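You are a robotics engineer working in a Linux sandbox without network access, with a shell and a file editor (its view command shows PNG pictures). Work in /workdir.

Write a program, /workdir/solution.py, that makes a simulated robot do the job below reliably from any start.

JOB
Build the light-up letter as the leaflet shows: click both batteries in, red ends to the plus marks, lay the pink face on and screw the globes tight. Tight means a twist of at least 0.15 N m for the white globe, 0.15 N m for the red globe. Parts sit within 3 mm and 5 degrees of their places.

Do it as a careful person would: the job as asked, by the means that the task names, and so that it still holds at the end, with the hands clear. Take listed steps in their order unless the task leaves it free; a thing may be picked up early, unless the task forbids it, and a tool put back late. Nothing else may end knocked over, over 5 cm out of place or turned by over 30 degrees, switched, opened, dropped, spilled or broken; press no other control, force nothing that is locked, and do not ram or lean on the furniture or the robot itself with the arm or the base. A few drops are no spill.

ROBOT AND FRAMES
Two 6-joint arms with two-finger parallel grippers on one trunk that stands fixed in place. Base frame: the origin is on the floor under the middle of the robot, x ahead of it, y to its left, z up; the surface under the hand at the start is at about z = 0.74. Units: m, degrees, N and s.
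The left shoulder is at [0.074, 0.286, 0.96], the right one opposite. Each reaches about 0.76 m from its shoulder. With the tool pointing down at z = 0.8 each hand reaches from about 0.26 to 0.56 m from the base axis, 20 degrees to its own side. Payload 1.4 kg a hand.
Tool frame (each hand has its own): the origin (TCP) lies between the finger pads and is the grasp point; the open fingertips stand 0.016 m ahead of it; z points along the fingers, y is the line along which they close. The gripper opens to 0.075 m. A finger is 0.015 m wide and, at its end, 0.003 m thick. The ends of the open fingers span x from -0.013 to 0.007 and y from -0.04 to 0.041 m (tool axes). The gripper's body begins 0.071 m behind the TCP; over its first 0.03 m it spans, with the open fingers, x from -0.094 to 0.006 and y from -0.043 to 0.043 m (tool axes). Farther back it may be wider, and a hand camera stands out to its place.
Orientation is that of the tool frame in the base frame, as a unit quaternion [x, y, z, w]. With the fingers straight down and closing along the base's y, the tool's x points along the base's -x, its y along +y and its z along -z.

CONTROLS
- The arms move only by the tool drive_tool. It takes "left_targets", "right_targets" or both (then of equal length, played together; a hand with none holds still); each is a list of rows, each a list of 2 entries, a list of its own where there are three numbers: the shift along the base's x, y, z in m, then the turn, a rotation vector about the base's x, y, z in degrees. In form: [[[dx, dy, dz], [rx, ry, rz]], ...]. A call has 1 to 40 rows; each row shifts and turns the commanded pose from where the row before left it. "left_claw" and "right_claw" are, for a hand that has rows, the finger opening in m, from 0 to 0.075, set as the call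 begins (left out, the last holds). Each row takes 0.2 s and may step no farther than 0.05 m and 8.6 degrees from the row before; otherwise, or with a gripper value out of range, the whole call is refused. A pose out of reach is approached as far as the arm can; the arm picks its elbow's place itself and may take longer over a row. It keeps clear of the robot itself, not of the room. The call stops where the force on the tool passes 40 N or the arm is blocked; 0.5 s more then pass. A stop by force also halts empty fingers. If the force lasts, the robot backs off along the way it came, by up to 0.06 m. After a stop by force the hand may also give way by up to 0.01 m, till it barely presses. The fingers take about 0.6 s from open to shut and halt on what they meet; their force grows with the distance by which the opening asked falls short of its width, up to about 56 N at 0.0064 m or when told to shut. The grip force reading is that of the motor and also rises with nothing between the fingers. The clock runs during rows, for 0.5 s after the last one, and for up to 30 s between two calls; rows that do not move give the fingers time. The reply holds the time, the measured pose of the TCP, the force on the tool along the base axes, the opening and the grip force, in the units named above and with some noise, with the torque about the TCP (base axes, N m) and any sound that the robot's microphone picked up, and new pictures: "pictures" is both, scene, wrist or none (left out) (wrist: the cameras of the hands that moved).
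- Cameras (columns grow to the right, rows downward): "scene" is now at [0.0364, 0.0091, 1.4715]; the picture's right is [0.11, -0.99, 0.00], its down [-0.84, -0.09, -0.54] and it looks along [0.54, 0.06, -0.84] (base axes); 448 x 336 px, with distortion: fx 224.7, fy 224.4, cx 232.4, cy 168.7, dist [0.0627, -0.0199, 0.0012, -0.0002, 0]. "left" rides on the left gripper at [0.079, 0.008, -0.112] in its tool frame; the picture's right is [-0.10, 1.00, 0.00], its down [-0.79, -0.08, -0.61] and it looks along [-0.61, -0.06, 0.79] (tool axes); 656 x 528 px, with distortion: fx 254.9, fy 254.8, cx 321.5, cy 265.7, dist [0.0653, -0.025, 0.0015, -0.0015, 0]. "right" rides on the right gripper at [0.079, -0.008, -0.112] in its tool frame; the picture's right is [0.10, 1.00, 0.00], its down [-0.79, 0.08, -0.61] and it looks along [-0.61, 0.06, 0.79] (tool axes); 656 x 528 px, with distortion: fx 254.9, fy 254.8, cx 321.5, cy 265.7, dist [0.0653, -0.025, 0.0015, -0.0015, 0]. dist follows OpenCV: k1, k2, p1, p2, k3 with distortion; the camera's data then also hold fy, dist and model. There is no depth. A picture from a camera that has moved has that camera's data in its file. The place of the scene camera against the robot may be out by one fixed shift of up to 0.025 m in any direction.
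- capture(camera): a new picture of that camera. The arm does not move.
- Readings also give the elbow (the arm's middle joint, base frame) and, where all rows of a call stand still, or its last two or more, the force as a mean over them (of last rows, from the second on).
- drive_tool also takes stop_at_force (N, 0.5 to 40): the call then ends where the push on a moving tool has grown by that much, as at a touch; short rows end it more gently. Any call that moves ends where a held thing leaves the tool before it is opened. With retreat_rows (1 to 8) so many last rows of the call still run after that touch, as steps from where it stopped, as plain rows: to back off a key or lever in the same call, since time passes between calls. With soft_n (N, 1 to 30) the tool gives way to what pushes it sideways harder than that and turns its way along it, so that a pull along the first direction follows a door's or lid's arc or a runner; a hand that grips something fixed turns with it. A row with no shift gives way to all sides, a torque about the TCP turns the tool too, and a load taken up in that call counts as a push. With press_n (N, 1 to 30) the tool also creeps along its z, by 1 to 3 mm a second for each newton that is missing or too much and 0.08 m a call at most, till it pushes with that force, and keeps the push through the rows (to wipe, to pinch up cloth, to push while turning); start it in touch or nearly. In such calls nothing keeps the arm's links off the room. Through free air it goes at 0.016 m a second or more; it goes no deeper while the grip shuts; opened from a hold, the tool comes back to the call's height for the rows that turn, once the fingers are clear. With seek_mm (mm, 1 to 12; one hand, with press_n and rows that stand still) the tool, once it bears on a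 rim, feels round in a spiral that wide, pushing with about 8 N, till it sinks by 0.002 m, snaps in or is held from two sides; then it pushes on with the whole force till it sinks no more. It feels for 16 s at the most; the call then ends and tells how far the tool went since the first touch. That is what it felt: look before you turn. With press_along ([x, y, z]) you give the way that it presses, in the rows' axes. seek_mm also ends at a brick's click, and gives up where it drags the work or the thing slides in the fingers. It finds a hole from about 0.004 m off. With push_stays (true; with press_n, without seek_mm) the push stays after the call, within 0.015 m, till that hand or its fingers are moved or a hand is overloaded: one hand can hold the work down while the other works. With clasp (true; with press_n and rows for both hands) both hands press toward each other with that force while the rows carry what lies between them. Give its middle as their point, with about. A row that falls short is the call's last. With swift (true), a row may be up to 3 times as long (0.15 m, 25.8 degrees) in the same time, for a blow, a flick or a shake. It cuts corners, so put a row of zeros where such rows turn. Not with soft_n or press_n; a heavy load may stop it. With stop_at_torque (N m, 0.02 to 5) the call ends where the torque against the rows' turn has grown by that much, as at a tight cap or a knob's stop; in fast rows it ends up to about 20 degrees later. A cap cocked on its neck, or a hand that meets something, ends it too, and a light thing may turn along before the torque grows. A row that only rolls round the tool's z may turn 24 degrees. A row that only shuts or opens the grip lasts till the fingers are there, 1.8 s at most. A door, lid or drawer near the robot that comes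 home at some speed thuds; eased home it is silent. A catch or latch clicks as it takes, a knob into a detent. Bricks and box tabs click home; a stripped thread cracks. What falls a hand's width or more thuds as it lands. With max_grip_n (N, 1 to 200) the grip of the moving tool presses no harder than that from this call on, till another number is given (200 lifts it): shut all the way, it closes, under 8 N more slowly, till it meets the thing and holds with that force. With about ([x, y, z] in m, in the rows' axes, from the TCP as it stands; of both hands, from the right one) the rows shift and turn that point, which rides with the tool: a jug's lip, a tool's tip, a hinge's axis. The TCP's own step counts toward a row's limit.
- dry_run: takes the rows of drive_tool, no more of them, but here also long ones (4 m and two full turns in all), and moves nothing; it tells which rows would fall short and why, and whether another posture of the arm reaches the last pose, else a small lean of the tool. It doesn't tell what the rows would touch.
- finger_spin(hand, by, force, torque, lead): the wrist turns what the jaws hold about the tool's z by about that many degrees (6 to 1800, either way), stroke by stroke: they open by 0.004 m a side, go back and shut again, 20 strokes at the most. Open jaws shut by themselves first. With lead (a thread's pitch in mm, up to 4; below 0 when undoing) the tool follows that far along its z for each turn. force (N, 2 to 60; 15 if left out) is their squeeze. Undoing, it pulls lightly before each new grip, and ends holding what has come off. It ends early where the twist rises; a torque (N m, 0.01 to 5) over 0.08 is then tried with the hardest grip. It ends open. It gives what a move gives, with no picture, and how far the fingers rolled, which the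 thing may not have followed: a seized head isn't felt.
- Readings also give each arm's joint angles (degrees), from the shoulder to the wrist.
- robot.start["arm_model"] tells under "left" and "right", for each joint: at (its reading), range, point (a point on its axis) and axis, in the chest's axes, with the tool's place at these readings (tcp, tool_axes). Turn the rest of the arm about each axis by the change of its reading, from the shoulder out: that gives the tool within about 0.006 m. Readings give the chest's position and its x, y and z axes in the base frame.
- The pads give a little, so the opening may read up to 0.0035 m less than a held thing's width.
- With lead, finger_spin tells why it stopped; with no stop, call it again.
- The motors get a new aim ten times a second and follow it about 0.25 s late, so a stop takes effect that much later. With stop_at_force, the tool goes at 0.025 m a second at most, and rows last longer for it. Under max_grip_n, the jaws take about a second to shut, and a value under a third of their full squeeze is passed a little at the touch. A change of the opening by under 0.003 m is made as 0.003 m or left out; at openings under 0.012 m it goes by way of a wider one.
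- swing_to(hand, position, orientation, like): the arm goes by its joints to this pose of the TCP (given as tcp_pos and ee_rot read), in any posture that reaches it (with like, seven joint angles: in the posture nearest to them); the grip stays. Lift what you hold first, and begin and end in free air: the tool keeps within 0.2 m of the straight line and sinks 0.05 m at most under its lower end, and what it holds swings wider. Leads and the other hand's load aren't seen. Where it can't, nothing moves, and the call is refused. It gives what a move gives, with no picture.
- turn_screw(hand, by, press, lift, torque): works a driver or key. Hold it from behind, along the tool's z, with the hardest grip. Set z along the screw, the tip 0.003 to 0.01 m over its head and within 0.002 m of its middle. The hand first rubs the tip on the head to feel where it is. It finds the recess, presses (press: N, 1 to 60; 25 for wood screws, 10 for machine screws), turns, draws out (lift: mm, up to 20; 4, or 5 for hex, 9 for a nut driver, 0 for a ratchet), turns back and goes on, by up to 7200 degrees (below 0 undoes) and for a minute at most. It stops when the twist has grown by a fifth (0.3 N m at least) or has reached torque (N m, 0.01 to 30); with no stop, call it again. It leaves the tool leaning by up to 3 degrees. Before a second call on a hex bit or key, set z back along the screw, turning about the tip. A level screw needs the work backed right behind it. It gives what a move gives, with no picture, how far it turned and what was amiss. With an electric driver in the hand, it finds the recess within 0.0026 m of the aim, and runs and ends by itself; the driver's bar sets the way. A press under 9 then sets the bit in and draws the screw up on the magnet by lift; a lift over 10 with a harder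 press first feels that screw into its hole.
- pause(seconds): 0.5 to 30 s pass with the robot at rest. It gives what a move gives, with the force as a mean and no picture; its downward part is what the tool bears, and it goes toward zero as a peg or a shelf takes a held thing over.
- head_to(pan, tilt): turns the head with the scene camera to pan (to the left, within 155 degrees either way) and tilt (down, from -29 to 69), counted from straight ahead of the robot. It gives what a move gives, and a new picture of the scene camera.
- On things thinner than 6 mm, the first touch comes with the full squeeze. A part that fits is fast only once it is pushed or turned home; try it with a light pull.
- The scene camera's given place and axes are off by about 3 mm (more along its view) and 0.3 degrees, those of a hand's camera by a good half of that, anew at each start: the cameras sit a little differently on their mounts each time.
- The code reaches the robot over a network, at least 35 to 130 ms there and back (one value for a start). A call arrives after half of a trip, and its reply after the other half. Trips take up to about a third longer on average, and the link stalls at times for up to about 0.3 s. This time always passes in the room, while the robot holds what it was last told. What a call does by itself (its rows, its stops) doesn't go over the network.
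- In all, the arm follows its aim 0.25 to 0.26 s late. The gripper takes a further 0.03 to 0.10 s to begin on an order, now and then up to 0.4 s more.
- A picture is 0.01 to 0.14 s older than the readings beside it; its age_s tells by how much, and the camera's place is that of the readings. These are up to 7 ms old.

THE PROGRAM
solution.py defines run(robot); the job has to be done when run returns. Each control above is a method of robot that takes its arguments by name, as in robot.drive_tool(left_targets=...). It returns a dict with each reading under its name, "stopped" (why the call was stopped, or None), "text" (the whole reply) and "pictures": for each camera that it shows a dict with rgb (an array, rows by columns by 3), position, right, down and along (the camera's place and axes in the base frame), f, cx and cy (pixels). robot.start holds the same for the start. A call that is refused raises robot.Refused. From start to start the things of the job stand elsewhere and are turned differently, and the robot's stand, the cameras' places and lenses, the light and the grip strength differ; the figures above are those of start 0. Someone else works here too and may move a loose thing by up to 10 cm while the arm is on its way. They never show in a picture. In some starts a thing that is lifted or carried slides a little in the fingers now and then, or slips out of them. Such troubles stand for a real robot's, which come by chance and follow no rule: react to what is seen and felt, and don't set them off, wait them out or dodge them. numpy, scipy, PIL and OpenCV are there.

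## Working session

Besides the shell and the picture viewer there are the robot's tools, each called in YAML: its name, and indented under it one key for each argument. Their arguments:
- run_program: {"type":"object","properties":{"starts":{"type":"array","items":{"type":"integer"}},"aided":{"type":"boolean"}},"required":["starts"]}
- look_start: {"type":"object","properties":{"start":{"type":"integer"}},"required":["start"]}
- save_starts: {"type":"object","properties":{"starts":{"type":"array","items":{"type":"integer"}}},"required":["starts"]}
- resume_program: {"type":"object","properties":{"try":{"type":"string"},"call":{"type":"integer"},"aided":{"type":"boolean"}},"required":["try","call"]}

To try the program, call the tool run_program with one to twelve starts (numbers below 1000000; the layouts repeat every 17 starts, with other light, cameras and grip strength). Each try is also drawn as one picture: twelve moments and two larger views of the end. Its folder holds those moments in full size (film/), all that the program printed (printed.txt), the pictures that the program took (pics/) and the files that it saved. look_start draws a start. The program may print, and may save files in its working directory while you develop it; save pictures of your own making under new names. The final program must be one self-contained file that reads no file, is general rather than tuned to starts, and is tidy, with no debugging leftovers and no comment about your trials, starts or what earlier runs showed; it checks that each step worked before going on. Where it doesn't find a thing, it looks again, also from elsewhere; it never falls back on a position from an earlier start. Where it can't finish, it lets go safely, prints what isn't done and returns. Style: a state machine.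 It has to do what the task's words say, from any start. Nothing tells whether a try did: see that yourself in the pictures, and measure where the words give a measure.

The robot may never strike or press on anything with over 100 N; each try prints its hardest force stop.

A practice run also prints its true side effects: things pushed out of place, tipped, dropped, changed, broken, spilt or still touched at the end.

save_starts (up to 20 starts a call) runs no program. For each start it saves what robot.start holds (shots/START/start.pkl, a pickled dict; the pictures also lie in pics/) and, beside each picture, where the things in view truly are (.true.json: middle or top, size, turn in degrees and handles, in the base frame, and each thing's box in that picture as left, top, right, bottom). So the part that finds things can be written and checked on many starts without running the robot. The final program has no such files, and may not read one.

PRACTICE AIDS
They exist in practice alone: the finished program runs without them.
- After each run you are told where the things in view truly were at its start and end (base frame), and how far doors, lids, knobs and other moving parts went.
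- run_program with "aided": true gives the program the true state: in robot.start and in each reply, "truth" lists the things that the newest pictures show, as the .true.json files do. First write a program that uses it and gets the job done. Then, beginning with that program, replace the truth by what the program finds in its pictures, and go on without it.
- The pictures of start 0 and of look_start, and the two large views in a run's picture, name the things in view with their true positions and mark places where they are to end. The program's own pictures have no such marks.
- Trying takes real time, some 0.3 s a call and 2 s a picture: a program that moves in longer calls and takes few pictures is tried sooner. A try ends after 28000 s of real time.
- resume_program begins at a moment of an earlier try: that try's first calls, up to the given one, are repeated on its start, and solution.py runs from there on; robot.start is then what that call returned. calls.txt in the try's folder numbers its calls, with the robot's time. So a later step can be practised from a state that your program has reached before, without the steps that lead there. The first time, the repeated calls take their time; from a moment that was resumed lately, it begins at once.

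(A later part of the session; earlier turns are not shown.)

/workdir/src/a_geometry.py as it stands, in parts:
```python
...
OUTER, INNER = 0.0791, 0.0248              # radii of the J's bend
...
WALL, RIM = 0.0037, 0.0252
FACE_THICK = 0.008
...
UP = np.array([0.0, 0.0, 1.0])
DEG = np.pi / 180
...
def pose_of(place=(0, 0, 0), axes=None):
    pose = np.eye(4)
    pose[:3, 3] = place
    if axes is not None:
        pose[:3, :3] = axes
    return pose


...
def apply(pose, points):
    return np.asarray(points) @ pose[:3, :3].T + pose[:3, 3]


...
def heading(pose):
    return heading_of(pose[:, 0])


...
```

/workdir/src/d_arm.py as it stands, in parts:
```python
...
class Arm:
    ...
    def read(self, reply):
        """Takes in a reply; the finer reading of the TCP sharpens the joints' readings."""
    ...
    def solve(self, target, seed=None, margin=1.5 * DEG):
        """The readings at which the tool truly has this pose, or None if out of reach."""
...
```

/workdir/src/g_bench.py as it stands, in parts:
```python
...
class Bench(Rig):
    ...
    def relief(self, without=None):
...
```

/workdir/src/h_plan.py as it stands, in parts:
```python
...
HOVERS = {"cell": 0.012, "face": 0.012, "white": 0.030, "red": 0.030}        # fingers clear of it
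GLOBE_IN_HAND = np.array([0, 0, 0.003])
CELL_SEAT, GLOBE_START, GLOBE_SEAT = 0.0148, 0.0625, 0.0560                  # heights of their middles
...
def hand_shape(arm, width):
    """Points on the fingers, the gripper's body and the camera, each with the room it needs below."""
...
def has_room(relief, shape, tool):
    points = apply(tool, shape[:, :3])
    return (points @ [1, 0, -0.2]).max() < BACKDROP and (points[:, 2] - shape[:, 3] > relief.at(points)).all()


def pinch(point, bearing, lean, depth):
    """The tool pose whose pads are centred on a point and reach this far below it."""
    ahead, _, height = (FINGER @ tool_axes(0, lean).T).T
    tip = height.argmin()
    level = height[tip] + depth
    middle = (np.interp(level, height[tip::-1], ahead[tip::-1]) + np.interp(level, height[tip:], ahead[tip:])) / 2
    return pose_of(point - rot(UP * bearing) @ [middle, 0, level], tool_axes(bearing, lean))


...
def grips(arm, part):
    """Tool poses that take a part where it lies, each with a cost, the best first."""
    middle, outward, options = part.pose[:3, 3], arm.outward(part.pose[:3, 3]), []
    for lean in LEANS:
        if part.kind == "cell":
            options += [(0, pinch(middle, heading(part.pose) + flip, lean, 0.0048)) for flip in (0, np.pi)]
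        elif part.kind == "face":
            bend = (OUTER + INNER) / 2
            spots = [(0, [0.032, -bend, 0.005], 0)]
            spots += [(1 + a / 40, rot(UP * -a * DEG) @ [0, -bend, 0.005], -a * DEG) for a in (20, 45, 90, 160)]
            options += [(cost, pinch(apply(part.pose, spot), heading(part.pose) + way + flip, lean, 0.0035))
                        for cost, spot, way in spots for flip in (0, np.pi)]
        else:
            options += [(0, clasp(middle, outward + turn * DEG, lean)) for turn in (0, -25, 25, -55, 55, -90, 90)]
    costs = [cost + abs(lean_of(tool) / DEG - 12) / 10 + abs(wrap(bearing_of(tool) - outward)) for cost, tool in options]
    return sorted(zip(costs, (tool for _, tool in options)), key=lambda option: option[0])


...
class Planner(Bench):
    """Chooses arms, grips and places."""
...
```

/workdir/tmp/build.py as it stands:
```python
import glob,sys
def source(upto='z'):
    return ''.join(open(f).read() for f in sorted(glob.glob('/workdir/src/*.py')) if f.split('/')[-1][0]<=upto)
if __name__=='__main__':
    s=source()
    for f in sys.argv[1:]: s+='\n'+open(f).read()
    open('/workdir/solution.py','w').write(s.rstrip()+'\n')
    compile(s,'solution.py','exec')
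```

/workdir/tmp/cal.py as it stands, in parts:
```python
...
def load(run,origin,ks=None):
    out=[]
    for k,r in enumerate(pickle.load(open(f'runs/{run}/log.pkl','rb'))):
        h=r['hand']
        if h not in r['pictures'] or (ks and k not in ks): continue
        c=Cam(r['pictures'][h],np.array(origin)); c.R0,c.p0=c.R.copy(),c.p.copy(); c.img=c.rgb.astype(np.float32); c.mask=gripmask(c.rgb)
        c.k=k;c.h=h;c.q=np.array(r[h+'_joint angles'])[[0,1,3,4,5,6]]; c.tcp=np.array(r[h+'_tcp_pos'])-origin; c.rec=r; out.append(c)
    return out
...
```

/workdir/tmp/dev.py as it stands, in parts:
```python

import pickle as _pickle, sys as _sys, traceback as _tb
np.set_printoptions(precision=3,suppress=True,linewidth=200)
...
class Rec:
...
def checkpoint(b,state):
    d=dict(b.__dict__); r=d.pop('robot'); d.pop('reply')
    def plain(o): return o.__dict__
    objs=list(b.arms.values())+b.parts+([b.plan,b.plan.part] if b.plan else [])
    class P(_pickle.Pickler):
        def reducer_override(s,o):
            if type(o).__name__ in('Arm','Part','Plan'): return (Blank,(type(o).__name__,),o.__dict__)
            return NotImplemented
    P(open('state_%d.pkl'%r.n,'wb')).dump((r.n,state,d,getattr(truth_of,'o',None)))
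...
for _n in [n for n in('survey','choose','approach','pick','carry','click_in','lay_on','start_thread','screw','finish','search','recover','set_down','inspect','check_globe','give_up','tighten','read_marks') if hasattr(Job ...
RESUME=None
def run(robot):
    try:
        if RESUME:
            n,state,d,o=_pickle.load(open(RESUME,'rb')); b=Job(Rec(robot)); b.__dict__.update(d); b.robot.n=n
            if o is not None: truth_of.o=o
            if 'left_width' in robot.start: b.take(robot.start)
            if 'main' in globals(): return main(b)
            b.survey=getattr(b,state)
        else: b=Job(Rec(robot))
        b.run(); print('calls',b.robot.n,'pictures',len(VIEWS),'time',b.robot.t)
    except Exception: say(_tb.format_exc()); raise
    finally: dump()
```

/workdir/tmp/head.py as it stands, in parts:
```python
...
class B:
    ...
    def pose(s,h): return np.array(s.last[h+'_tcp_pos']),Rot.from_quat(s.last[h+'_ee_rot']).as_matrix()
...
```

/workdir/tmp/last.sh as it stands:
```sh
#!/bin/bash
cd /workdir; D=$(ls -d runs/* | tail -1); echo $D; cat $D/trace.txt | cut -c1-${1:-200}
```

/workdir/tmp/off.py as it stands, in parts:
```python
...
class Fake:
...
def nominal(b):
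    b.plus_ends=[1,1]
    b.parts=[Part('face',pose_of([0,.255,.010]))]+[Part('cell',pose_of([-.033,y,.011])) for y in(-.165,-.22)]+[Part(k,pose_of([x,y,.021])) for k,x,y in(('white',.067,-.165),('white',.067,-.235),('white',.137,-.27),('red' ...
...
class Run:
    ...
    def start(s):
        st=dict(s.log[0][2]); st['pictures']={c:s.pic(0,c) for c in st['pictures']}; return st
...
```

```bash
cd /workdir; tmp/last.sh | sed -n '/== choose/,$p' | head -150
```

```text
== choose 14 t=28.8 
== approach 14 t=28.8 cell0 right lean 30 b 0 cost 2.6
   look 16 in 269 0.82 [-0.8 0.7 -1.1] [-0.0 0.2 0.3]
     fit cell  85 0.94 by [0.2 -0.2 -0.2] [-0.0 0.4 0.1] at [-32.7 -165.1 10.7] [-0.0 0.4 0.3] true [-32.5 -165.0 11.0] yaw 0.0 tilt 0
== pick 16 t=31.9 
    settle 17 (1) err [0.3 -0.5 -0.6] [0.0 -0.2 -0.0]  F [-0.9 -0.1  0. ] Mz 0.01 w 33.7 g 0
   look 18 in 155 0.72 [-0.0 -0.5 -0.2] [-0.0 0.0 -0.1]
     fit cell  69 0.77 by [-0.3 0.1 0.2] [0.0 -0.0 -0.3] at [-33.0 -165.0 10.9] [-0.0 0.4 0.0] true [-32.5 -165.0 11.0] yaw 0.0 tilt 0
    stroke 19 (1) err [0.6 0.1 -0.3] [0.2 -0.0 -0.1]  F [ 0.2 -0.4  0.5] Mz 0.01 w 33.7 g 0
    work_fingers 20 (1) tcp [-37.8 -165.0 22.1] b -0  F [1.08 0.09 0.92] Mz 0.0 w 12.9 g 56
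    stroke 21 (1) err [-1.3 -0.5 -1.3] [-0.1 0.6 0.1] load [-34.5 -165.4 29.6] F [ 0.3 -0.4 -2. ] Mz 0.0 w 12.9 g 56
== carry 21 t=40.6 
   look 24 in 143 0.99 [0.4 -0.5 0.1] [-0.0 -0.1 0.0]
     fit cell held 40 1.00 by [-1.2 -0.1 0.3] [-0.0 0.2 0.0] at [121.8 -53.3 86.5] [0.1 -9.9 -0.0] true [123.5 -53.0 86.0] yaw 0.0 tilt 11
    settle 28 (4) err [0.0 -0.0 0.3] [-0.1 0.1 0.2] load [123.0 -52.0 39.1] F [ 6.7  1.9 -0.3] Mz -0.02 w 12.9 g 56
   look 29 in 159 0.95 [-0.0 0.1 -0.3] [0.0 -0.0 0.0]
     fit cell held 20 1.00 by [-0.8 0.1 0.4] [0.0 0.7 -0.1] at [122.4 -52.3 38.6] [0.1 -9.2 -0.0] true [124.5 -52.0 38.0] yaw 0.0 tilt 11
== click_in 29 t=56.4 
   [call 30 t=59.9] None ['heard: snap']
    press 30 (1) err [-2.8 -1.4 -4.5] [-0.6 0.8 -0.0] load [116.6 -53.5 12.2] F [ 3.   2.9 10. ] Mz 0.01 w 12.9 g 56
    work_fingers 32 (1) tcp [115.0 -52.3 25.6] b -0 load [118.7 -52.4 14.9] F [ 3.74  1.45 -0.55] Mz 0.02 w 24.1 g 0
    stroke 33 (1) err [1.4 0.2 2.0] [0.1 -0.3 -0.0]  F [ 4.   1.4 -0.3] Mz 0.01 w 24.1 g 0
   look 34 in 130 0.93 [0.1 0.5 -0.2] [0.0 -0.0 0.1]
     fit cell  39 0.75 by [0.6 0.9 0.7] [0.0 -0.2 0.7] at [118.9 -51.9 15.5] [-0.7 0.3 0.6] true [120.5 -53.0 15.0] yaw 0.0 tilt 3
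== choose 34 t=64.8 
== approach 34 t=64.8 cell1 right lean 20 b -0 cost 1.1
   look 37 in 209 0.70 [-0.0 0.9 0.1] [0.1 -0.0 0.2]
     fit cell  87 0.97 by [0.7 0.5 -0.5] [-0.0 0.3 0.8] at [-32.2 -220.0 10.6] [-0.0 0.8 0.5] true [-32.5 -220.0 11.0] yaw 0.0 tilt 0
     fit white  9 0.28 by [3.7 -4.8 0.1] [0.0 0.0 0.0] at [-77.3 -382.8 21.1]  true [67.5 -235.0 21.0] yaw -90.0 tilt 0
     fit white  16 0.43 by [-3.1 1.4 -0.0] [0.0 0.0 0.0] at [65.9 -82.6 21.0]  true [67.5 -165.0 21.0] yaw -90.0 tilt 0
== pick 37 t=69.3 
    settle 39 (2) err [0.7 -0.6 -0.3] [-0.1 -0.2 -0.2]  F [-0.7  1.1 -0.1] Mz 0.03 w 34.0 g 0
   look 40 in 151 0.75 [-0.1 -0.2 -0.1] [-0.0 0.0 -0.0]
     fit cell  82 0.91 by [-0.5 -0.1 0.3] [-0.0 -0.2 -0.5] at [-32.8 -220.1 10.9] [-0.0 0.6 -0.0] true [-32.5 -220.0 11.0] yaw 0.0 tilt 0
    stroke 41 (1) err [-0.5 0.2 0.5] [-0.1 -0.1 0.2]  F [ 4.1  0.6 -0.7] Mz 0.07 w 34.0 g 0
    work_fingers 42 (1) tcp [-38.1 -220.7 22.3] b 0  F [-0.28  0.05  0.64] Mz 0.0 w 12.9 g 56
    stroke 43 (1) err [-0.5 1.0 0.6] [-0.1 0.1 0.3] load [-33.2 -219.7 31.4] F [-4.4 -0.6 -0.2] Mz 0.03 w 12.9 g 56
== carry 43 t=80.1 
   look 46 in 212 0.99 [0.2 -0.4 -0.3] [-0.1 -0.0 -0.0]
     fit cell held 38 0.90 by [-0.1 0.1 -0.5] [0.0 -0.1 0.0] at [45.2 -55.6 86.8] [0.3 -10.3 0.2] true [44.5 -55.0 88.0] yaw 0.0 tilt 11
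    settle 47 (1) err [-0.7 -0.6 0.0] [0.1 0.3 0.2] load [42.2 -52.6 38.8] F [-2.9 -2.7  0.2] Mz 0.0 w 12.9 g 56
   look 48 in 167 1.00 [-0.1 0.5 -0.4] [-0.0 -0.0 0.1]
     fit cell held 25 0.93 by [0.2 0.0 0.1] [0.0 -0.4 -0.0] at [42.5 -52.3 38.9] [0.0 -10.2 0.2] true [41.5 -52.0 40.0] yaw 0.0 tilt 11
== click_in 48 t=88.4 
   [call 49 t=91.9] None ['heard: snap']
    press 49 (1) err [-0.3 -0.9 -4.4] [-0.3 -0.0 0.0] load [39.2 -53.0 12.4] F [2.7 0.5 9.2] Mz 0.01 w 12.9 g 56
    work_fingers 51 (1) tcp [34.8 -52.4 25.7] b 0 load [40.1 -52.3 13.9] F [-0.02  0.28  0.88] Mz -0.03 w 24.1 g 0
    stroke 52 (1) err [0.9 -0.6 -1.9] [0.0 -0.1 -0.1]  F [-2.5 -1.6 -2.2] Mz -0.04 w 24.1 g 0
   look 53 in 151 0.96 [0.2 0.7 -0.5] [-0.0 -0.1 0.1]
     fit cell  47 0.80 by [0.5 0.5 0.2] [0.0 -0.3 0.6] at [40.5 -51.8 14.1] [-0.2 -0.5 0.7] true [39.5 -52.0 15.0] yaw 0.0 tilt 3
== choose 53 t=97.0 
== approach 53 t=97.0 face0 left lean 30 b -20 cost 3.6
   look 56 in 262 0.95 [-2.5 0.2 -1.3] [-0.2 0.1 -0.2]
     fit white  8 0.24 by [-2.1 -0.4 0.0] [0.0 0.0 0.0] at [-122.1 86.6 21.0]  true [67.5 -164.0 21.0] yaw -90.0 tilt 0
== pick 56 t=105.0 
    settle 57 (1) err [-0.7 0.5 0.4] [0.1 0.1 0.0]  F [-0.8 -0.6  0.3] Mz -0.01 w 75.1 g 0
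   look 58 in 169 0.92 [-0.3 0.2 0.3] [-0.1 -0.0 0.0]
     fit face  207 0.95 by [0.7 -0.1 0.3] [0.2 0.1 0.0] at [0.9 255.1 10.2] [0.1 -0.2 -0.0] true [-0.0 256.0 10.0] yaw 0.0 tilt 0
    stroke 59 (1) err [0.6 -0.8 1.4] [-0.3 -0.2 0.0]  F [-1.4  0.8  1.7] Mz -0.02 w 75.1 g 0
    work_fingers 60 (1) tcp [-20.6 207.5 29.6] b -20  F [-0.49  0.34  0.31] Mz 0.03 w 54.8 g 55
    stroke 61 (1) err [-3.1 1.7 -5.5] [0.4 1.2 0.1] load [-2.6 256.9 24.7] F [ 0.4 -0.2 -2.6] Mz -0.03 w 54.8 g 56
== carry 61 t=113.9 
   look 64 in 16 0.24 [-0.8 -0.3 -0.1] [0.0 0.0 -0.1]
     fit face held 67 0.37 by [-2.9 0.2 -1.3] [2.3 4.5 2.8] at [-3.7 21.6 68.7] [5.1 5.2 4.6] true [1.0 28.0 57.0] yaw 3.0 tilt 11
    settle 68 (4) err [2.2 17.9 -3.0] [3.1 0.5 1.8] load [0.5 19.6 56.7] F [-1.4  6.4  2.2] Mz 0.52 w 54.4 g 53
   look 69 in 17 0.23 [-0.3 0.0 -0.1] [0.1 -0.0 -0.1]
     fit face held 161 0.87 by [-0.1 -0.5 -3.6] [-2.9 -0.1 0.0] at [0.4 19.1 52.9] [0.2 0.4 1.9] true [4.0 28.0 49.0] yaw 2.0 tilt 1
   [call 70 t=132.9] stopped in row 10 (left hand): the held thing left the tool; the commanded pose is now the measured one ['stopped in row 10 (left hand): the held thing left the tool; the commande
!!  Setback('the arm was stopped: stopped in row 10 (left hand): the held thing left the tool; the commanded pose is now the measured one')
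```

```bash
cd /workdir; cat > tmp/t15.py <<'E'
from off import *
for n in (1,0,3,7):
    st=pickle.load(open('/workdir/shots/%d/start.pkl'%n,'rb')); b=Planner(Fake(st)); nominal(b)
    sh=[t for t in json.load(open('/workdir/shots/%d/pics/000_scene.true.json'%n))['things'] if 'shell' in t['name']][0]['centre']
    for a in b.arms.values(): a.state[:3]=[sh[0]-.0515,sh[1],.749]
    f=b.parts[0]; a=b.arms['left']; rel=b.relief(without=f)
    for x in (.03,.012):
        out=[]
        for le in (0,10,20,30,38,45):
            G=pinch(np.array([x,-.052,.005]),0,le*DEG,.0035); T=pose_of(UP*RIM)@G; q=a.solve(T); q1=a.solve(f.pose@G)
            out.append('%d: %s %s%s'%(le,'-' if q is None else '%.0f/%.0f'%(q[2]/DEG,q[4]/DEG),'' if q1 is not None else 'nopick',''if has_room(rel,hand_shape(a,.068),T) and has_room(rel,hand_shape(a,.075),f.pose@G) else 'noroom'))
        print(n,x,' | '.join(out))
L=pickle.load(open('/workdir/runs/015_start11/log.pkl','rb'))
print([(n,r.get('left_mean force',r['left_wrist_force'])[2],r['left_width']) for _,_,r,n in L[8:]])
E
cd tmp; python3 t15.py; cd ..; ls runs/024_start1/film
```

```text
1 0.03 0: -  | 10: -  | 20: -  | 30: -  | 38: 41/116  | 45: 57/121 
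1 0.012 0: -  | 10: -  | 20: -  | 30: 24/111  | 38: 51/117  | 45: 63/122 
0 0.03 0: -  | 10: -  | 20: 51/103  | 30: 69/110  | 38: 80/116  | 45: 88/121 
0 0.012 0: -  | 10: 33/96  | 20: 59/103  | 30: 75/111  | 38: 85/117  | 45: 92/122 
3 0.03 0: -  | 10: -  | 20: 49/105  | 30: 66/113  | 38: 76/120  | 45: 84/126 
3 0.012 0: -  | 10: 33/97  | 20: 57/105  | 30: 71/114  | 38: 80/120  | 45: 87/127 
7 0.03 0: 56/90  | 10: 75/94  | 20: 91/99  | 30: 104/104  | 38: 113/108  | 45: 120/111 
7 0.012 0: 65/90  | 10: 82/94  | 20: 96/99  | 30: 108/104  | 38: 117/108  | 45: 124/112 
00_0s.png
01_12s.png
02_24s.png
03_36s.png
04_48s.png
05_61s.png
06_66s.png
07_78s.png
08_92s.png
09_104s.png
10_118s.png
11_133s.pngTraceback (most recent call last):
  File "/workdir/tmp/t15.py", line 14, in <module>
    print([(n,r.get('left_mean force',r['left_wrist_force'])[2],r['left_width']) for _,_,r,n in L[8:]])
                                      ~^^^^^^^^^^^^^^^^^^^^
KeyError: 'left_wrist_force'
```

```bash
cd /workdir
python3 - <<'E'
p='/workdir/src/h_plan.py'; s=open(p).read()
a=s.index("            bend = (OUTER + INNER) / 2"); b=s.index("        else:\n            options += [(0, clasp")
s=s[:a]+'''            for cost, place, way in FACE_GRIPS:
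                point = apply(part.pose, [*place, FACE_THICK / 2])
                options += [(cost, pinch(point, heading(part.pose) + way * DEG + flip, lean)) for flip in (0, np.pi)]
'''+s[b:]
s=s.replace("pinch(middle, heading(part.pose) + flip, lean, 0.0048)","pinch(middle, heading(part.pose) + flip, lean)")
s=s.replace('''def pinch(point, bearing, lean, depth):
    """The tool pose whose pads are centred on a point and reach this far below it."""''','''def pinch(point, bearing, lean):
    """The tool pose whose pads are centred on a point and reach a little below it."""''')
s=s.replace("level = height[tip] + depth","level = height[tip] + np.clip(point[2] - 0.0015, 0.002, 0.005)")
s=s.replace("GLOBE_IN_HAND =","# Grips on the face whose closing line passes near its centre of mass: cost, place, bearing.\nFACE_GRIPS = ((0, (0.030, -0.052), 0), (1, (0.016, -0.052), 0), (2, (-0.0415, 0.0313), 53))\nGLOBE_IN_HAND =")
open(p,'w').write(s)
E
cat > tmp/res.sh <<'E'
#!/bin/bash
# res.sh RUN CALL [extra]
cd /workdir; D=$(ls -d runs/$(printf %03d $1)_*); echo "RESUME='/workdir/$D/state_$2.pkl'" > tmp/r.py; python3 tmp/build.py tmp/dev.py tmp/r.py $3; ls $D/state_$2.pkl
E
chmod +x tmp/res.sh; tmp/res.sh 24 53; ls runs/024_start1; grep -n "^== " runs/024_start1/trace.txt | tail -5
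```

```text
runs/024_start1/state_53.pkl
calls.txt
film
film.png
log.pkl
pics
printed.txt
solution.py
state_0.pkl
state_14.pkl
state_16.pkl
state_21.pkl
state_29.pkl
state_34.pkl
state_37.pkl
state_43.pkl
state_48.pkl
state_53.pkl
state_56.pkl
state_61.pkl
trace.txt
views.pkl
60:== click_in 48 t=88.4 
67:== choose 53 t=97.0 
68:== approach 53 t=97.0 face0 left lean 30 b -20 cost 3.6
71:== pick 56 t=105.0 
78:== carry 61 t=113.9 
```

```bash
cd /workdir
python3 - <<'E'
p='/workdir/tmp/dev.py'; s=open(p).read()
s=s.replace("    def plain(o): return o.__dict__\n","    if _os.path.exists('state_%d.pkl'%r.n): return\n").replace("import pickle as _pickle,","import os as _os, pickle as _pickle,")
s=s.replace("b.survey=getattr(b,state)","b.survey=getattr(b,STATE or state)").replace("RESUME=None","RESUME=STATE=None")
open(p,'w').write(s)
E
echo "STATE='choose'" > tmp/s.py; tmp/res.sh 24 53 tmp/s.py
```

```text
runs/024_start1/state_53.pkl
```

resume_program:
  try: "runs/024_start1"
  call: 53
  aided: true

```text
start 1: the program crashed; ended at 97 s after 0 calls; force stops 0; side effects: none; picture: runs/025_start1/film.png
truly, at the start (base frame, m): marquee letter face middle [0.546, 0.215, 0.763], turned 0.0 degrees; battery middle [0.462, -0.205, 0.76], turned 0.0 degrees; battery middle [0.462, -0.26, 0.76], turned 0.0 degrees; white globe middle [0.562, -0.205, 0.768], turned -90.0 degrees; red globe middle [0.562, -0.345, 0.768], turned -90.0 degrees; white globe middle [0.562, -0.275, 0.768], turned -90.0 degrees; red globe middle [0.632, -0.24, 0.768], turned -90.0 degrees; white globe middle [0.632, -0.31, 0.768], turned -90.0 degrees; marquee letter shell middle [0.546, -0.04, 0.773], turned 0.0 degrees; marquee letter work board middle [0.547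, -0.04, 0.75], turned -90.0 degrees
truly, at the end (base frame, m): marquee letter face middle [0.546, 0.215, 0.763], turned 0.0 degrees; battery middle [0.614, -0.093, 0.764], turned 0.0 degrees; battery middle [0.534, -0.093, 0.764], turned 0.0 degrees; white globe middle [0.562, -0.205, 0.768], turned -90.0 degrees; red globe middle [0.562, -0.345, 0.768], turned -90.0 degrees; white globe middle [0.562, -0.275, 0.768], turned -90.0 degrees; red globe middle [0.632, -0.24, 0.768], turned -90.0 degrees; white globe middle [0.632, -0.31, 0.768], turned -90.0 degrees; marquee letter shell middle [0.546, -0.041, 0.773], turned 0.0 degrees; marquee letter work board middle [0.547, -0.04, 0.75], turned -90.0 degrees; marquee letter leaflet middle [0.89, -0.141, 0.873], turned -78.0 degrees; lanyard peg middle [0.58, 0.677, 0.772], turned -90.0 degrees; drying block middle [0.555, 0.702, 0.748], turned -90.0 degrees
Traceback (most recent call last):
  File "solution.py", line 1508, in run
    n,state,d,o=_pickle.load(open(RESUME,'rb')); b=Job(Rec(robot)); b.__dict__.update(d); b.robot.n=n
                                                   ~~~^^^^^^^^^^^^
  File "solution.py", line 1202, in __init__
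    super().__init__(robot)
    ~~~~~~~~~~~~~~~~^^^^^^^
  File "solution.py", line 847, in __init__
    super().__init__(robot)
    ~~~~~~~~~~~~~~~~^^^^^^^
  File "solution.py", line 665, in __init__
    self.arms = {side: Arm(robot.start, side) for side in ("left", "right")}
                       ~~~^^^^^^^^^^^^^^^^^^^
  File "solution.py", line 420, in __init__
    self.mount = inverse(self.chain(self.joints)[0]) @ View(start["pictures"][side]).pose
                                                            ~~~~~~~~~~~~~~~~~^^^^^^
KeyError: 'left'
```

```bash
cd /workdir; tmp/last.sh | sed -n '/== choose/,$p' | head -110
```

```text
(no output)
```

```bash
cd /workdir
sed -i 's/b=Job(Rec(robot)); b.__dict__.update(d)/b=Job.__new__(Job); b.robot=Rec(robot); b.reply=robot.start; b.__dict__.update(d)/' tmp/dev.py; tmp/res.sh 24 53 tmp/s.py
```

```text
runs/024_start1/state_53.pkl
```

resume_program:
  try: "runs/024_start1"
  call: 53
  aided: true

```text
start 1: the program crashed; ended at 97 s after 0 calls; force stops 0; side effects: none; picture: runs/026_start1/film.png
truly, at the start (base frame, m): marquee letter face middle [0.546, 0.215, 0.763], turned 0.0 degrees; battery middle [0.462, -0.205, 0.76], turned 0.0 degrees; battery middle [0.462, -0.26, 0.76], turned 0.0 degrees; white globe middle [0.562, -0.205, 0.768], turned -90.0 degrees; red globe middle [0.562, -0.345, 0.768], turned -90.0 degrees; white globe middle [0.562, -0.275, 0.768], turned -90.0 degrees; red globe middle [0.632, -0.24, 0.768], turned -90.0 degrees; white globe middle [0.632, -0.31, 0.768], turned -90.0 degrees; marquee letter shell middle [0.546, -0.04, 0.773], turned 0.0 degrees; marquee letter work board middle [0.547, -0.04, 0.75], turned -90.0 degrees
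truly, at the end (base frame, m): marquee letter face middle [0.546, 0.215, 0.763], turned 0.0 degrees; battery middle [0.614, -0.093, 0.764], turned 0.0 degrees; battery middle [0.534, -0.093, 0.764], turned 0.0 degrees; white globe middle [0.562, -0.205, 0.768], turned -90.0 degrees; red globe middle [0.562, -0.345, 0.768], turned -90.0 degrees; white globe middle [0.562, -0.275, 0.768], turned -90.0 degrees; red globe middle [0.632, -0.24, 0.768], turned -90.0 degrees; white globe middle [0.632, -0.31, 0.768], turned -90.0 degrees; marquee letter shell middle [0.546, -0.041, 0.773], turned 0.0 degrees; marquee letter work board middle [0.547, -0.04, 0.75], turned -90.0 degrees; marquee letter leaflet middle [0.89, -0.141, 0.873], turned -78.0 degrees; lanyard peg middle [0.53, 0.677, 0.772], turned -90.0 degrees; lanyard peg middle [0.58, 0.677, 0.772], turned -90.0 degrees; drying block middle [0.555, 0.702, 0.748], turned -90.0 degrees
Traceback (most recent call last):
  File "solution.py", line 1514, in run
    b.run(); print('calls',b.robot.n,'pictures',len(VIEWS),'time',b.robot.t)
    ~~~~~^^
  File "solution.py", line 1209, in run
    state = state()
  File "solution.py", line 1467, in f
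    def f(s,*a,**k): return fn(old,s,*a,**k)
                            ~~^^^^^^^^^^^^^^
  File "solution.py", line 1499, in _state
    checkpoint(s,old.__name__)
    ~~~~~~~~~~^^^^^^^^^^^^^^^^
  File "solution.py", line 1494, in checkpoint
    P(open('state_%d.pkl'%r.n,'wb')).dump((r.n,state,d,getattr(truth_of,'o',None)))
    ~~~~~~~~~~~~~~~~~~~~~~~~~~~~~~~~~~~~~^^^^^^^^^^^^^^^^^^^^^^^^^^^^^^^^^^^^^^^^^^
_pickle.PicklingError: Can't pickle <class '<run_path>.Job'>: import of module '<run_path>' failed
```

```bash
cd /workdir; tmp/last.sh | sed -n '/== choose/,$p' | head -110
```

```text
(no output)
```

```bash
cd /workdir
sed -i "s/d.pop('reply')$/d.pop('reply'); d.pop('survey',None)/" tmp/dev.py; tmp/res.sh 24 53 tmp/s.py
```

```text
runs/024_start1/state_53.pkl
```

resume_program:
  try: "runs/024_start1"
  call: 53
  aided: true

```text
start 1: the program ran to its end; ended at 529 s after 155 calls; force stops 0; side effects: none; picture: runs/027_start1/film.png
truly, at the start (base frame, m): marquee letter face middle [0.546, 0.215, 0.763], turned 0.0 degrees; battery middle [0.462, -0.205, 0.76], turned 0.0 degrees; battery middle [0.462, -0.26, 0.76], turned 0.0 degrees; white globe middle [0.562, -0.205, 0.768], turned -90.0 degrees; red globe middle [0.562, -0.345, 0.768], turned -90.0 degrees; white globe middle [0.562, -0.275, 0.768], turned -90.0 degrees; red globe middle [0.632, -0.24, 0.768], turned -90.0 degrees; white globe middle [0.632, -0.31, 0.768], turned -90.0 degrees; marquee letter shell middle [0.546, -0.04, 0.773], turned 0.0 degrees; marquee letter work board middle [0.547, -0.04, 0.75], turned -90.0 degrees
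truly, at the end (base frame, m): marquee letter face middle [0.558, -0.048, 0.779], turned 0.0 degrees; white globe middle [0.507, 0.003, 0.803], turned -58.0 degrees; red globe middle [0.572, -0.352, 0.768], turned -90.0 degrees; white globe middle [0.507, -0.101, 0.803], turned -59.0 degrees; red globe middle [0.642, -0.248, 0.768], turned -90.0 degrees; white globe middle [0.642, -0.318, 0.768], turned -90.0 degrees; marquee letter shell middle [0.558, -0.048, 0.773], turned 0.0 degrees; marquee letter work board middle [0.559, -0.048, 0.75], turned -90.0 degrees; marquee letter leaflet middle [0.89, -0.141, 0.873], turned -78.0 degrees
Setback: a pose is out of reach
calls 208 pictures 20 time 528.7
```

```bash
cd /workdir; tmp/last.sh | sed -n '/== choose/,$p' | head -100
```

```text
== choose 53 t=0 
== approach 53 t=0 face0 left lean 38 b -0 cost 3.8
   look 56 in 168 0.99 [-2.6 0.5 -0.9] [-0.2 -0.0 -0.2]
     fit face  210 0.99 by [-14.0 -0.9 2.3] [0.2 -0.2 0.0] at [0.0 255.1 10.3] [0.2 -0.2 0.0] true [-0.0 256.0 10.0] yaw 0.0 tilt 0
     fit face  210 0.99 by [-0.1 -0.1 0.4] [0.3 0.1 0.1] at [0.0 255.1 10.3] [0.2 -0.2 0.0] true [-0.0 256.0 10.0] yaw 0.0 tilt 0
== pick 56 t=104.9 
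    settle 61 (5) err [1.1 -0.2 -0.3] [0.1 0.1 0.1]  F [-2.8  1.4 -0.5] Mz -0.02 w 75.1 g 0
   look 62 in 116 0.85 [-0.1 0.1 0.1] [-0.1 -0.1 -0.0]
     fit face  203 0.88 by [0.1 -0.3 -0.0] [0.1 -0.0 -0.0] at [0.1 254.7 10.3] [0.3 -0.3 -0.0] true [-0.0 256.0 10.0] yaw 0.0 tilt 0
    stroke 63 (1) err [-0.2 1.2 -0.4] [-0.1 -0.1 0.1]  F [-2.2  0.8  0.9] Mz -0.02 w 75.1 g 0
    work_fingers 64 (1) tcp [23.7 203.9 24.7] b 0  F [-1.58  0.64  0.52] Mz 0.05 w 52.9 g 56
    stroke 65 (1) err [-5.1 1.7 -5.7] [0.4 1.2 -0.0] load [-5.2 256.6 25.4] F [ 0.1 -0.5 -2.8] Mz 0.0 w 52.9 g 55
== carry 65 t=123.6 
   look 68 in 20 0.80 [0.6 1.3 -0.6] [0.4 0.1 -0.0]
     fit face held 190 0.90 by [-0.0 1.1 -0.7] [-0.1 -0.2 0.1] at [-4.9 2.8 71.2] [0.7 1.2 -0.1] true [-2.0 2.0 69.0] yaw 0.0 tilt 1
    settle 72 (4) err [0.0 -0.3 1.2] [-0.1 -0.1 0.1] load [-0.1 -0.4 58.3] F [ 3.3 -3.3 -1.9] Mz 0.02 w 52.9 g 57
   look 73 in 23 0.85 [0.8 0.7 0.2] [0.1 0.0 -0.0]
     fit face held 192 0.91 by [0.2 0.0 -0.2] [0.0 -0.3 -0.0] at [0.7 -0.1 58.1] [0.1 -0.3 0.0] true [2.0 -1.0 57.0] yaw 0.0 tilt 0
== lay_on 73 t=139.2 
    press 74 (1) err [-1.3 0.1 0.6] [0.1 0.4 -0.1] load [-1.3 0.2 26.1] F [-4.7  4.3  4.7] Mz 0.07 w 52.9 g 56
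    work_fingers 76 (1) tcp [23.9 -52.1 43.6] b 0 load [0.3 -0.1 28.5] F [ 1.07 -1.05  0.  ] Mz 0.02 w 68.1 g 0
    stroke 77 (1) err [0.9 -1.2 2.7] [-0.5 -0.5 -0.1]  F [-2.2  1.4 -0.2] Mz -0.02 w 68.1 g 0
   look 78 in 163 0.90 [0.3 -0.4 -1.7] [-0.1 0.0 0.1]
== choose 78 t=147.3 
== approach 78 t=147.3 white0 right lean 45 b -1 cost 3.5
   look 81 in 39 0.78 [0.3 0.7 0.5] [0.1 -0.1 0.2]
   look 81 in 39 0.78 [-1.8 2.2 1.0] [-0.0 -0.3 -0.1]
     fit white  48 0.80 by [-1.5 -0.4 -0.5] [0.0 0.0 0.0] at [136.0 -270.9 20.5]  true [136.5 -269.0 21.0] yaw -90.0 tilt 0
== pick 81 t=156.7 
    settle 82 (1) err [0.7 0.5 0.9] [0.2 0.0 -0.0]  F [-3.   0.3  0.4] Mz -0.03 w 54.8 g 0
   look 83 in 33 0.69 [0.6 1.2 0.4] [0.2 -0.1 0.1]
   look 83 in 36 0.75 [-2.0 2.9 0.8] [-0.1 -0.2 0.3]
     fit white  19 0.32 by [1.4 -0.7 1.1] [0.0 0.0 0.0] at [137.4 -271.6 22.1]  true [136.5 -269.0 21.0] yaw -90.0 tilt 0
== choose 83 t=160.9 
== approach 83 t=160.9 white2 right lean 10 b 3 cost 0.5
   look 86 in 134 0.89 [0.2 1.2 0.9] [0.1 -0.1 -0.3]
     fit white  60 1.00 by [-1.8 1.4 -0.2] [0.0 0.0 0.0] at [67.2 -234.5 20.8]  true [66.5 -234.0 21.0] yaw -90.0 tilt 0
     fit white  24 0.77 by [-3.1 -2.3 -0.0] [0.0 0.0 0.0] at [137.9 -269.3 21.0]  true [136.5 -269.0 21.0] yaw -90.0 tilt 0
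     fit white  11 0.31 by [3.9 -5.9 0.1] [0.0 0.0 0.0] at [201.9 -353.9 21.1]  true [136.5 -269.0 21.0] yaw -90.0 tilt 0
== pick 86 t=165.2 
    settle 90 (4) err [0.4 0.0 -0.2] [-0.2 -0.2 0.0]  F [1.1 0.4 0.3] Mz 0.0 w 54.8 g 0
   look 91 in 105 0.88 [0.1 0.5 0.4] [-0.0 -0.0 -0.0]
     fit white  58 0.97 by [-0.2 -0.3 0.1] [0.0 0.0 0.0] at [67.0 -234.9 21.1]  true [66.5 -234.0 21.0] yaw -90.0 tilt 0
    stroke 92 (1) err [-0.8 -1.0 -0.5] [-0.2 -0.0 -0.1]  F [-9.5  0.8  1.6] Mz -0.03 w 54.8 g 0
    work_fingers 93 (1) tcp [66.0 -234.5 22.7] b 3  F [-0.41  0.42  0.36] Mz -0.03 w 32.6 g 56
    stroke 94 (1) err [-1.0 0.1 -1.4] [-0.0 0.1 0.1] load [65.9 -234.4 39.6] F [ 2.9  0.2 -1.1] Mz 0.02 w 32.6 g 56
== carry 94 t=181.6 
   look 97 in 102 0.71 [-0.8 0.2 -0.3] [-0.1 0.2 -0.3]
     fit white held 19 0.58 by [-0.1 -0.2 0.8] [0.0 0.0 0.0] at [1.4 -52.7 91.3]  true [1.5 -52.0 91.0] yaw -46.0 tilt 0
    settle 101 (4) err [-0.2 0.1 1.6] [0.0 -0.0 -0.0] load [-0.2 -51.9 79.1] F [-1.1 -0.7 -0.2] Mz 0.01 w 32.6 g 56
   look 102 in 102 0.77 [-0.7 0.6 -0.3] [-0.0 0.1 -0.1]
     fit white held 18 0.56 by [-0.3 -0.4 0.4] [0.0 0.0 0.0] at [-1.3 -51.8 79.2]  true [-0.5 -51.0 78.0] yaw -46.0 tilt 0
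== start_thread 102 t=196.8 
    press 103 (1) err [-2.0 1.3 -0.6] [0.1 0.3 0.0] load [-2.0 -50.7 61.9] F [-8.3 -3.3  2.5] Mz 0.01 w 32.6 g 56
    press 104 (1) err [-0.9 -0.1 -1.5] [-0.2 -0.6 0.9] load [-0.9 -52.1 61.0] F [-0.7 -0.3  6.6] Mz 0.1 w 32.6 g 56
    work_fingers 106 (1) tcp [-1.7 -50.7 62.9] b -38 load [-1.5 -51.0 62.4] F [ 0.82  0.43 -0.01] Mz 0.03 w 46.2 g 0
== screw 106 t=206.6 
    work_fingers 109 (1) tcp [-0.2 -52.2 64.2] b 115  F [ 1.64  0.6  -0.39] Mz 0.0 w 32.6 g 21
    work_fingers 111 (1) tcp [-0.8 -49.9 63.2] b -64  F [ 2.7   1.41 -0.33] Mz 0.03 w 45.5 g 0
    work_fingers 114 (1) tcp [0.8 -52.4 64.5] b 115  F [ 2.17  1.09 -0.05] Mz 0.01 w 32.6 g 21
    work_fingers 116 (1) tcp [-1.1 -49.6 62.0] b -64  F [ 2.33  1.11 -0.17] Mz 0.0 w 45.9 g 0
    work_fingers 119 (1) tcp [1.8 -53.5 65.4] b 115  F [0.9  0.26 0.28] Mz 0.0 w 32.6 g 21
    work_fingers 121 (1) tcp [-0.5 -49.1 62.6] b -64  F [ 2.92  1.67 -0.36] Mz 0.02 w 45.9 g 0
    work_fingers 124 (1) tcp [0.5 -50.4 62.1] b 116  F [-2.84 -1.29 -0.33] Mz 0.05 w 32.6 g 22
    work_fingers 126 (1) tcp [-0.4 -49.8 59.9] b -64  F [ 2.54  1.76 -0.34] Mz -0.04 w 45.5 g 0
    work_fingers 129 (1) tcp [0.9 -52.6 59.7] b 115  F [-1.5  -1.16 -0.09] Mz 0.0 w 32.6 g 21
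    work_fingers 131 (1) tcp [-0.7 -47.8 59.0] b -64  F [ 0.02 -0.15  0.08] Mz -0.01 w 45.5 g 0
    work_fingers 134 (1) tcp [1.0 -51.6 61.9] b 115  F [-0.89 -0.47 -0.18] Mz 0.03 w 32.6 g 22
   [call 135 t=322.0] stopped in row 18 (right hand): the torque grew by the amount asked; the commanded pose is now the measured one ['stopped in row 18 (right hand): the torque grew by the amount as
    work_fingers 136 (1) tcp [0.6 -52.0 61.6] b 3  F [-3.7  -1.84 -0.14] Mz -0.02 w 45.5 g 0
    stroke 137 (1) err [0.5 -0.1 -1.7] [0.1 -0.3 -0.1]  F [-5.5 -2.7 -2.1] Mz -0.04 w 45.5 g 0
   look 138 in 135 0.83 [0.0 -0.2 -0.4] [-0.1 0.0 -0.2]
== choose 138 t=326.0 
== approach 138 t=326.0 white0 right lean 38 b -1 cost 3.7
   look 141 in 53 0.88 [0.6 0.8 0.4] [0.1 -0.1 0.1]
     fit white  51 0.85 by [-0.9 -1.0 -0.2] [0.0 0.0 0.0] at [136.9 -270.4 20.8]  true [137.5 -269.0 21.0] yaw -90.0 tilt 0
== pick 141 t=330.9 
    settle 145 (4) err [-0.5 0.0 1.6] [-0.1 0.1 0.2]  F [-0.9  0.5  0.4] Mz 0.02 w 54.4 g 0
   look 146 in 32 0.65 [0.2 -0.1 0.3] [-0.0 -0.1 0.0]
   look 146 in 33 0.66 [-0.1 1.0 0.8] [-0.2 -0.1 -0.0]
     fit white  28 0.47 by [-0.8 0.5 -0.3] [0.0 0.0 0.0] at [136.1 -269.9 20.7]  true [137.5 -269.0 21.0] yaw -90.0 tilt 0
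== choose 146 t=342.7 
== approach 146 t=342.7 white4 right lean 20 b 11 cost 1.0
   look 149 in 148 0.85 [-0.0 0.2 0.5] [0.0 -0.1 -0.3]
     fit white  59 0.98 by [-0.1 -0.6 0.0] [0.0 0.0 0.0] at [66.7 -165.2 21.0]  true [67.5 -164.0 21.0] yaw -90.0 tilt 0
     fit white  49 0.82 by [-1.2 -0.4 0.0] [0.0 0.0 0.0] at [136.8 -270.4 21.0]  true [137.5 -269.0 21.0] yaw -90.0 tilt 0
     fit white  6 0.19 by [2.8 -9.7 0.2] [0.0 0.0 0.0] at [116.8 -381.7 21.2]  true [137.5 -269.0 21.0] yaw -90.0 tilt 0
== pick 149 t=347.2 
    settle 153 (4) err [0.1 0.6 0.1] [0.1 0.1 0.2]  F [0.7 0.1 0. ] Mz 0.02 w 54.4 g 0
   look 154 in 81 0.79 [0.1 0.4 0.2] [0.0 -0.0 -0.1]
     fit white  51 0.85 by [0.1 -0.2 0.1] [0.0 0.0 0.0] at [66.8 -165.4 21.1]  true [67.5 -164.0 21.0] yaw -90.0 tilt 0
    stroke 155 (1) err [0.3 0.5 0.7] [0.2 -0.2 0.1]  F [-1.  -0.4 -0.2] Mz 0.0 w 54.4 g 0
    work_fingers 156 (1) tcp [65.8 -164.3 23.3] b 11  F [-0.64 -0.17  1.06] Mz 0.02 w 32.2 g 56
    stroke 157 (1) err [0.5 0.0 -2.1] [-0.1 0.3 -0.0] load [67.1 -164.2 38.9] F [ 0.   0.1 -0.8] Mz 0.0 w 32.2 g 55
== carry 157 t=364.4 
   look 160 in 151 0.85 [0.2 -0.5 -0.1] [-0.1 0.0 -0.3]
     fit white held 24 0.75 by [-0.3 -0.5 0.4] [0.0 0.0 0.0] at [0.4 50.4 120.6]  true [1.5 52.0 119.0] yaw -45.0 tilt 1
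    settle 164 (4) err [0.2 0.1 -0.2] [-0.0 -0.1 0.0] load [0.2 52.1 77.3] F [-0.8 -0.7 -0.8] Mz 0.0 w 32.2 g 55
   look 165 in 116 0.75 [0.0 0.1 -0.4] [-0.0 0.0 0.0]
     fit white held 26 0.81 by [-0.2 -0.4 0.4] [0.0 0.0 0.0] at [0.0 51.8 77.2]  true [0.5 54.0 75.0] yaw -45.0 tilt 0
```

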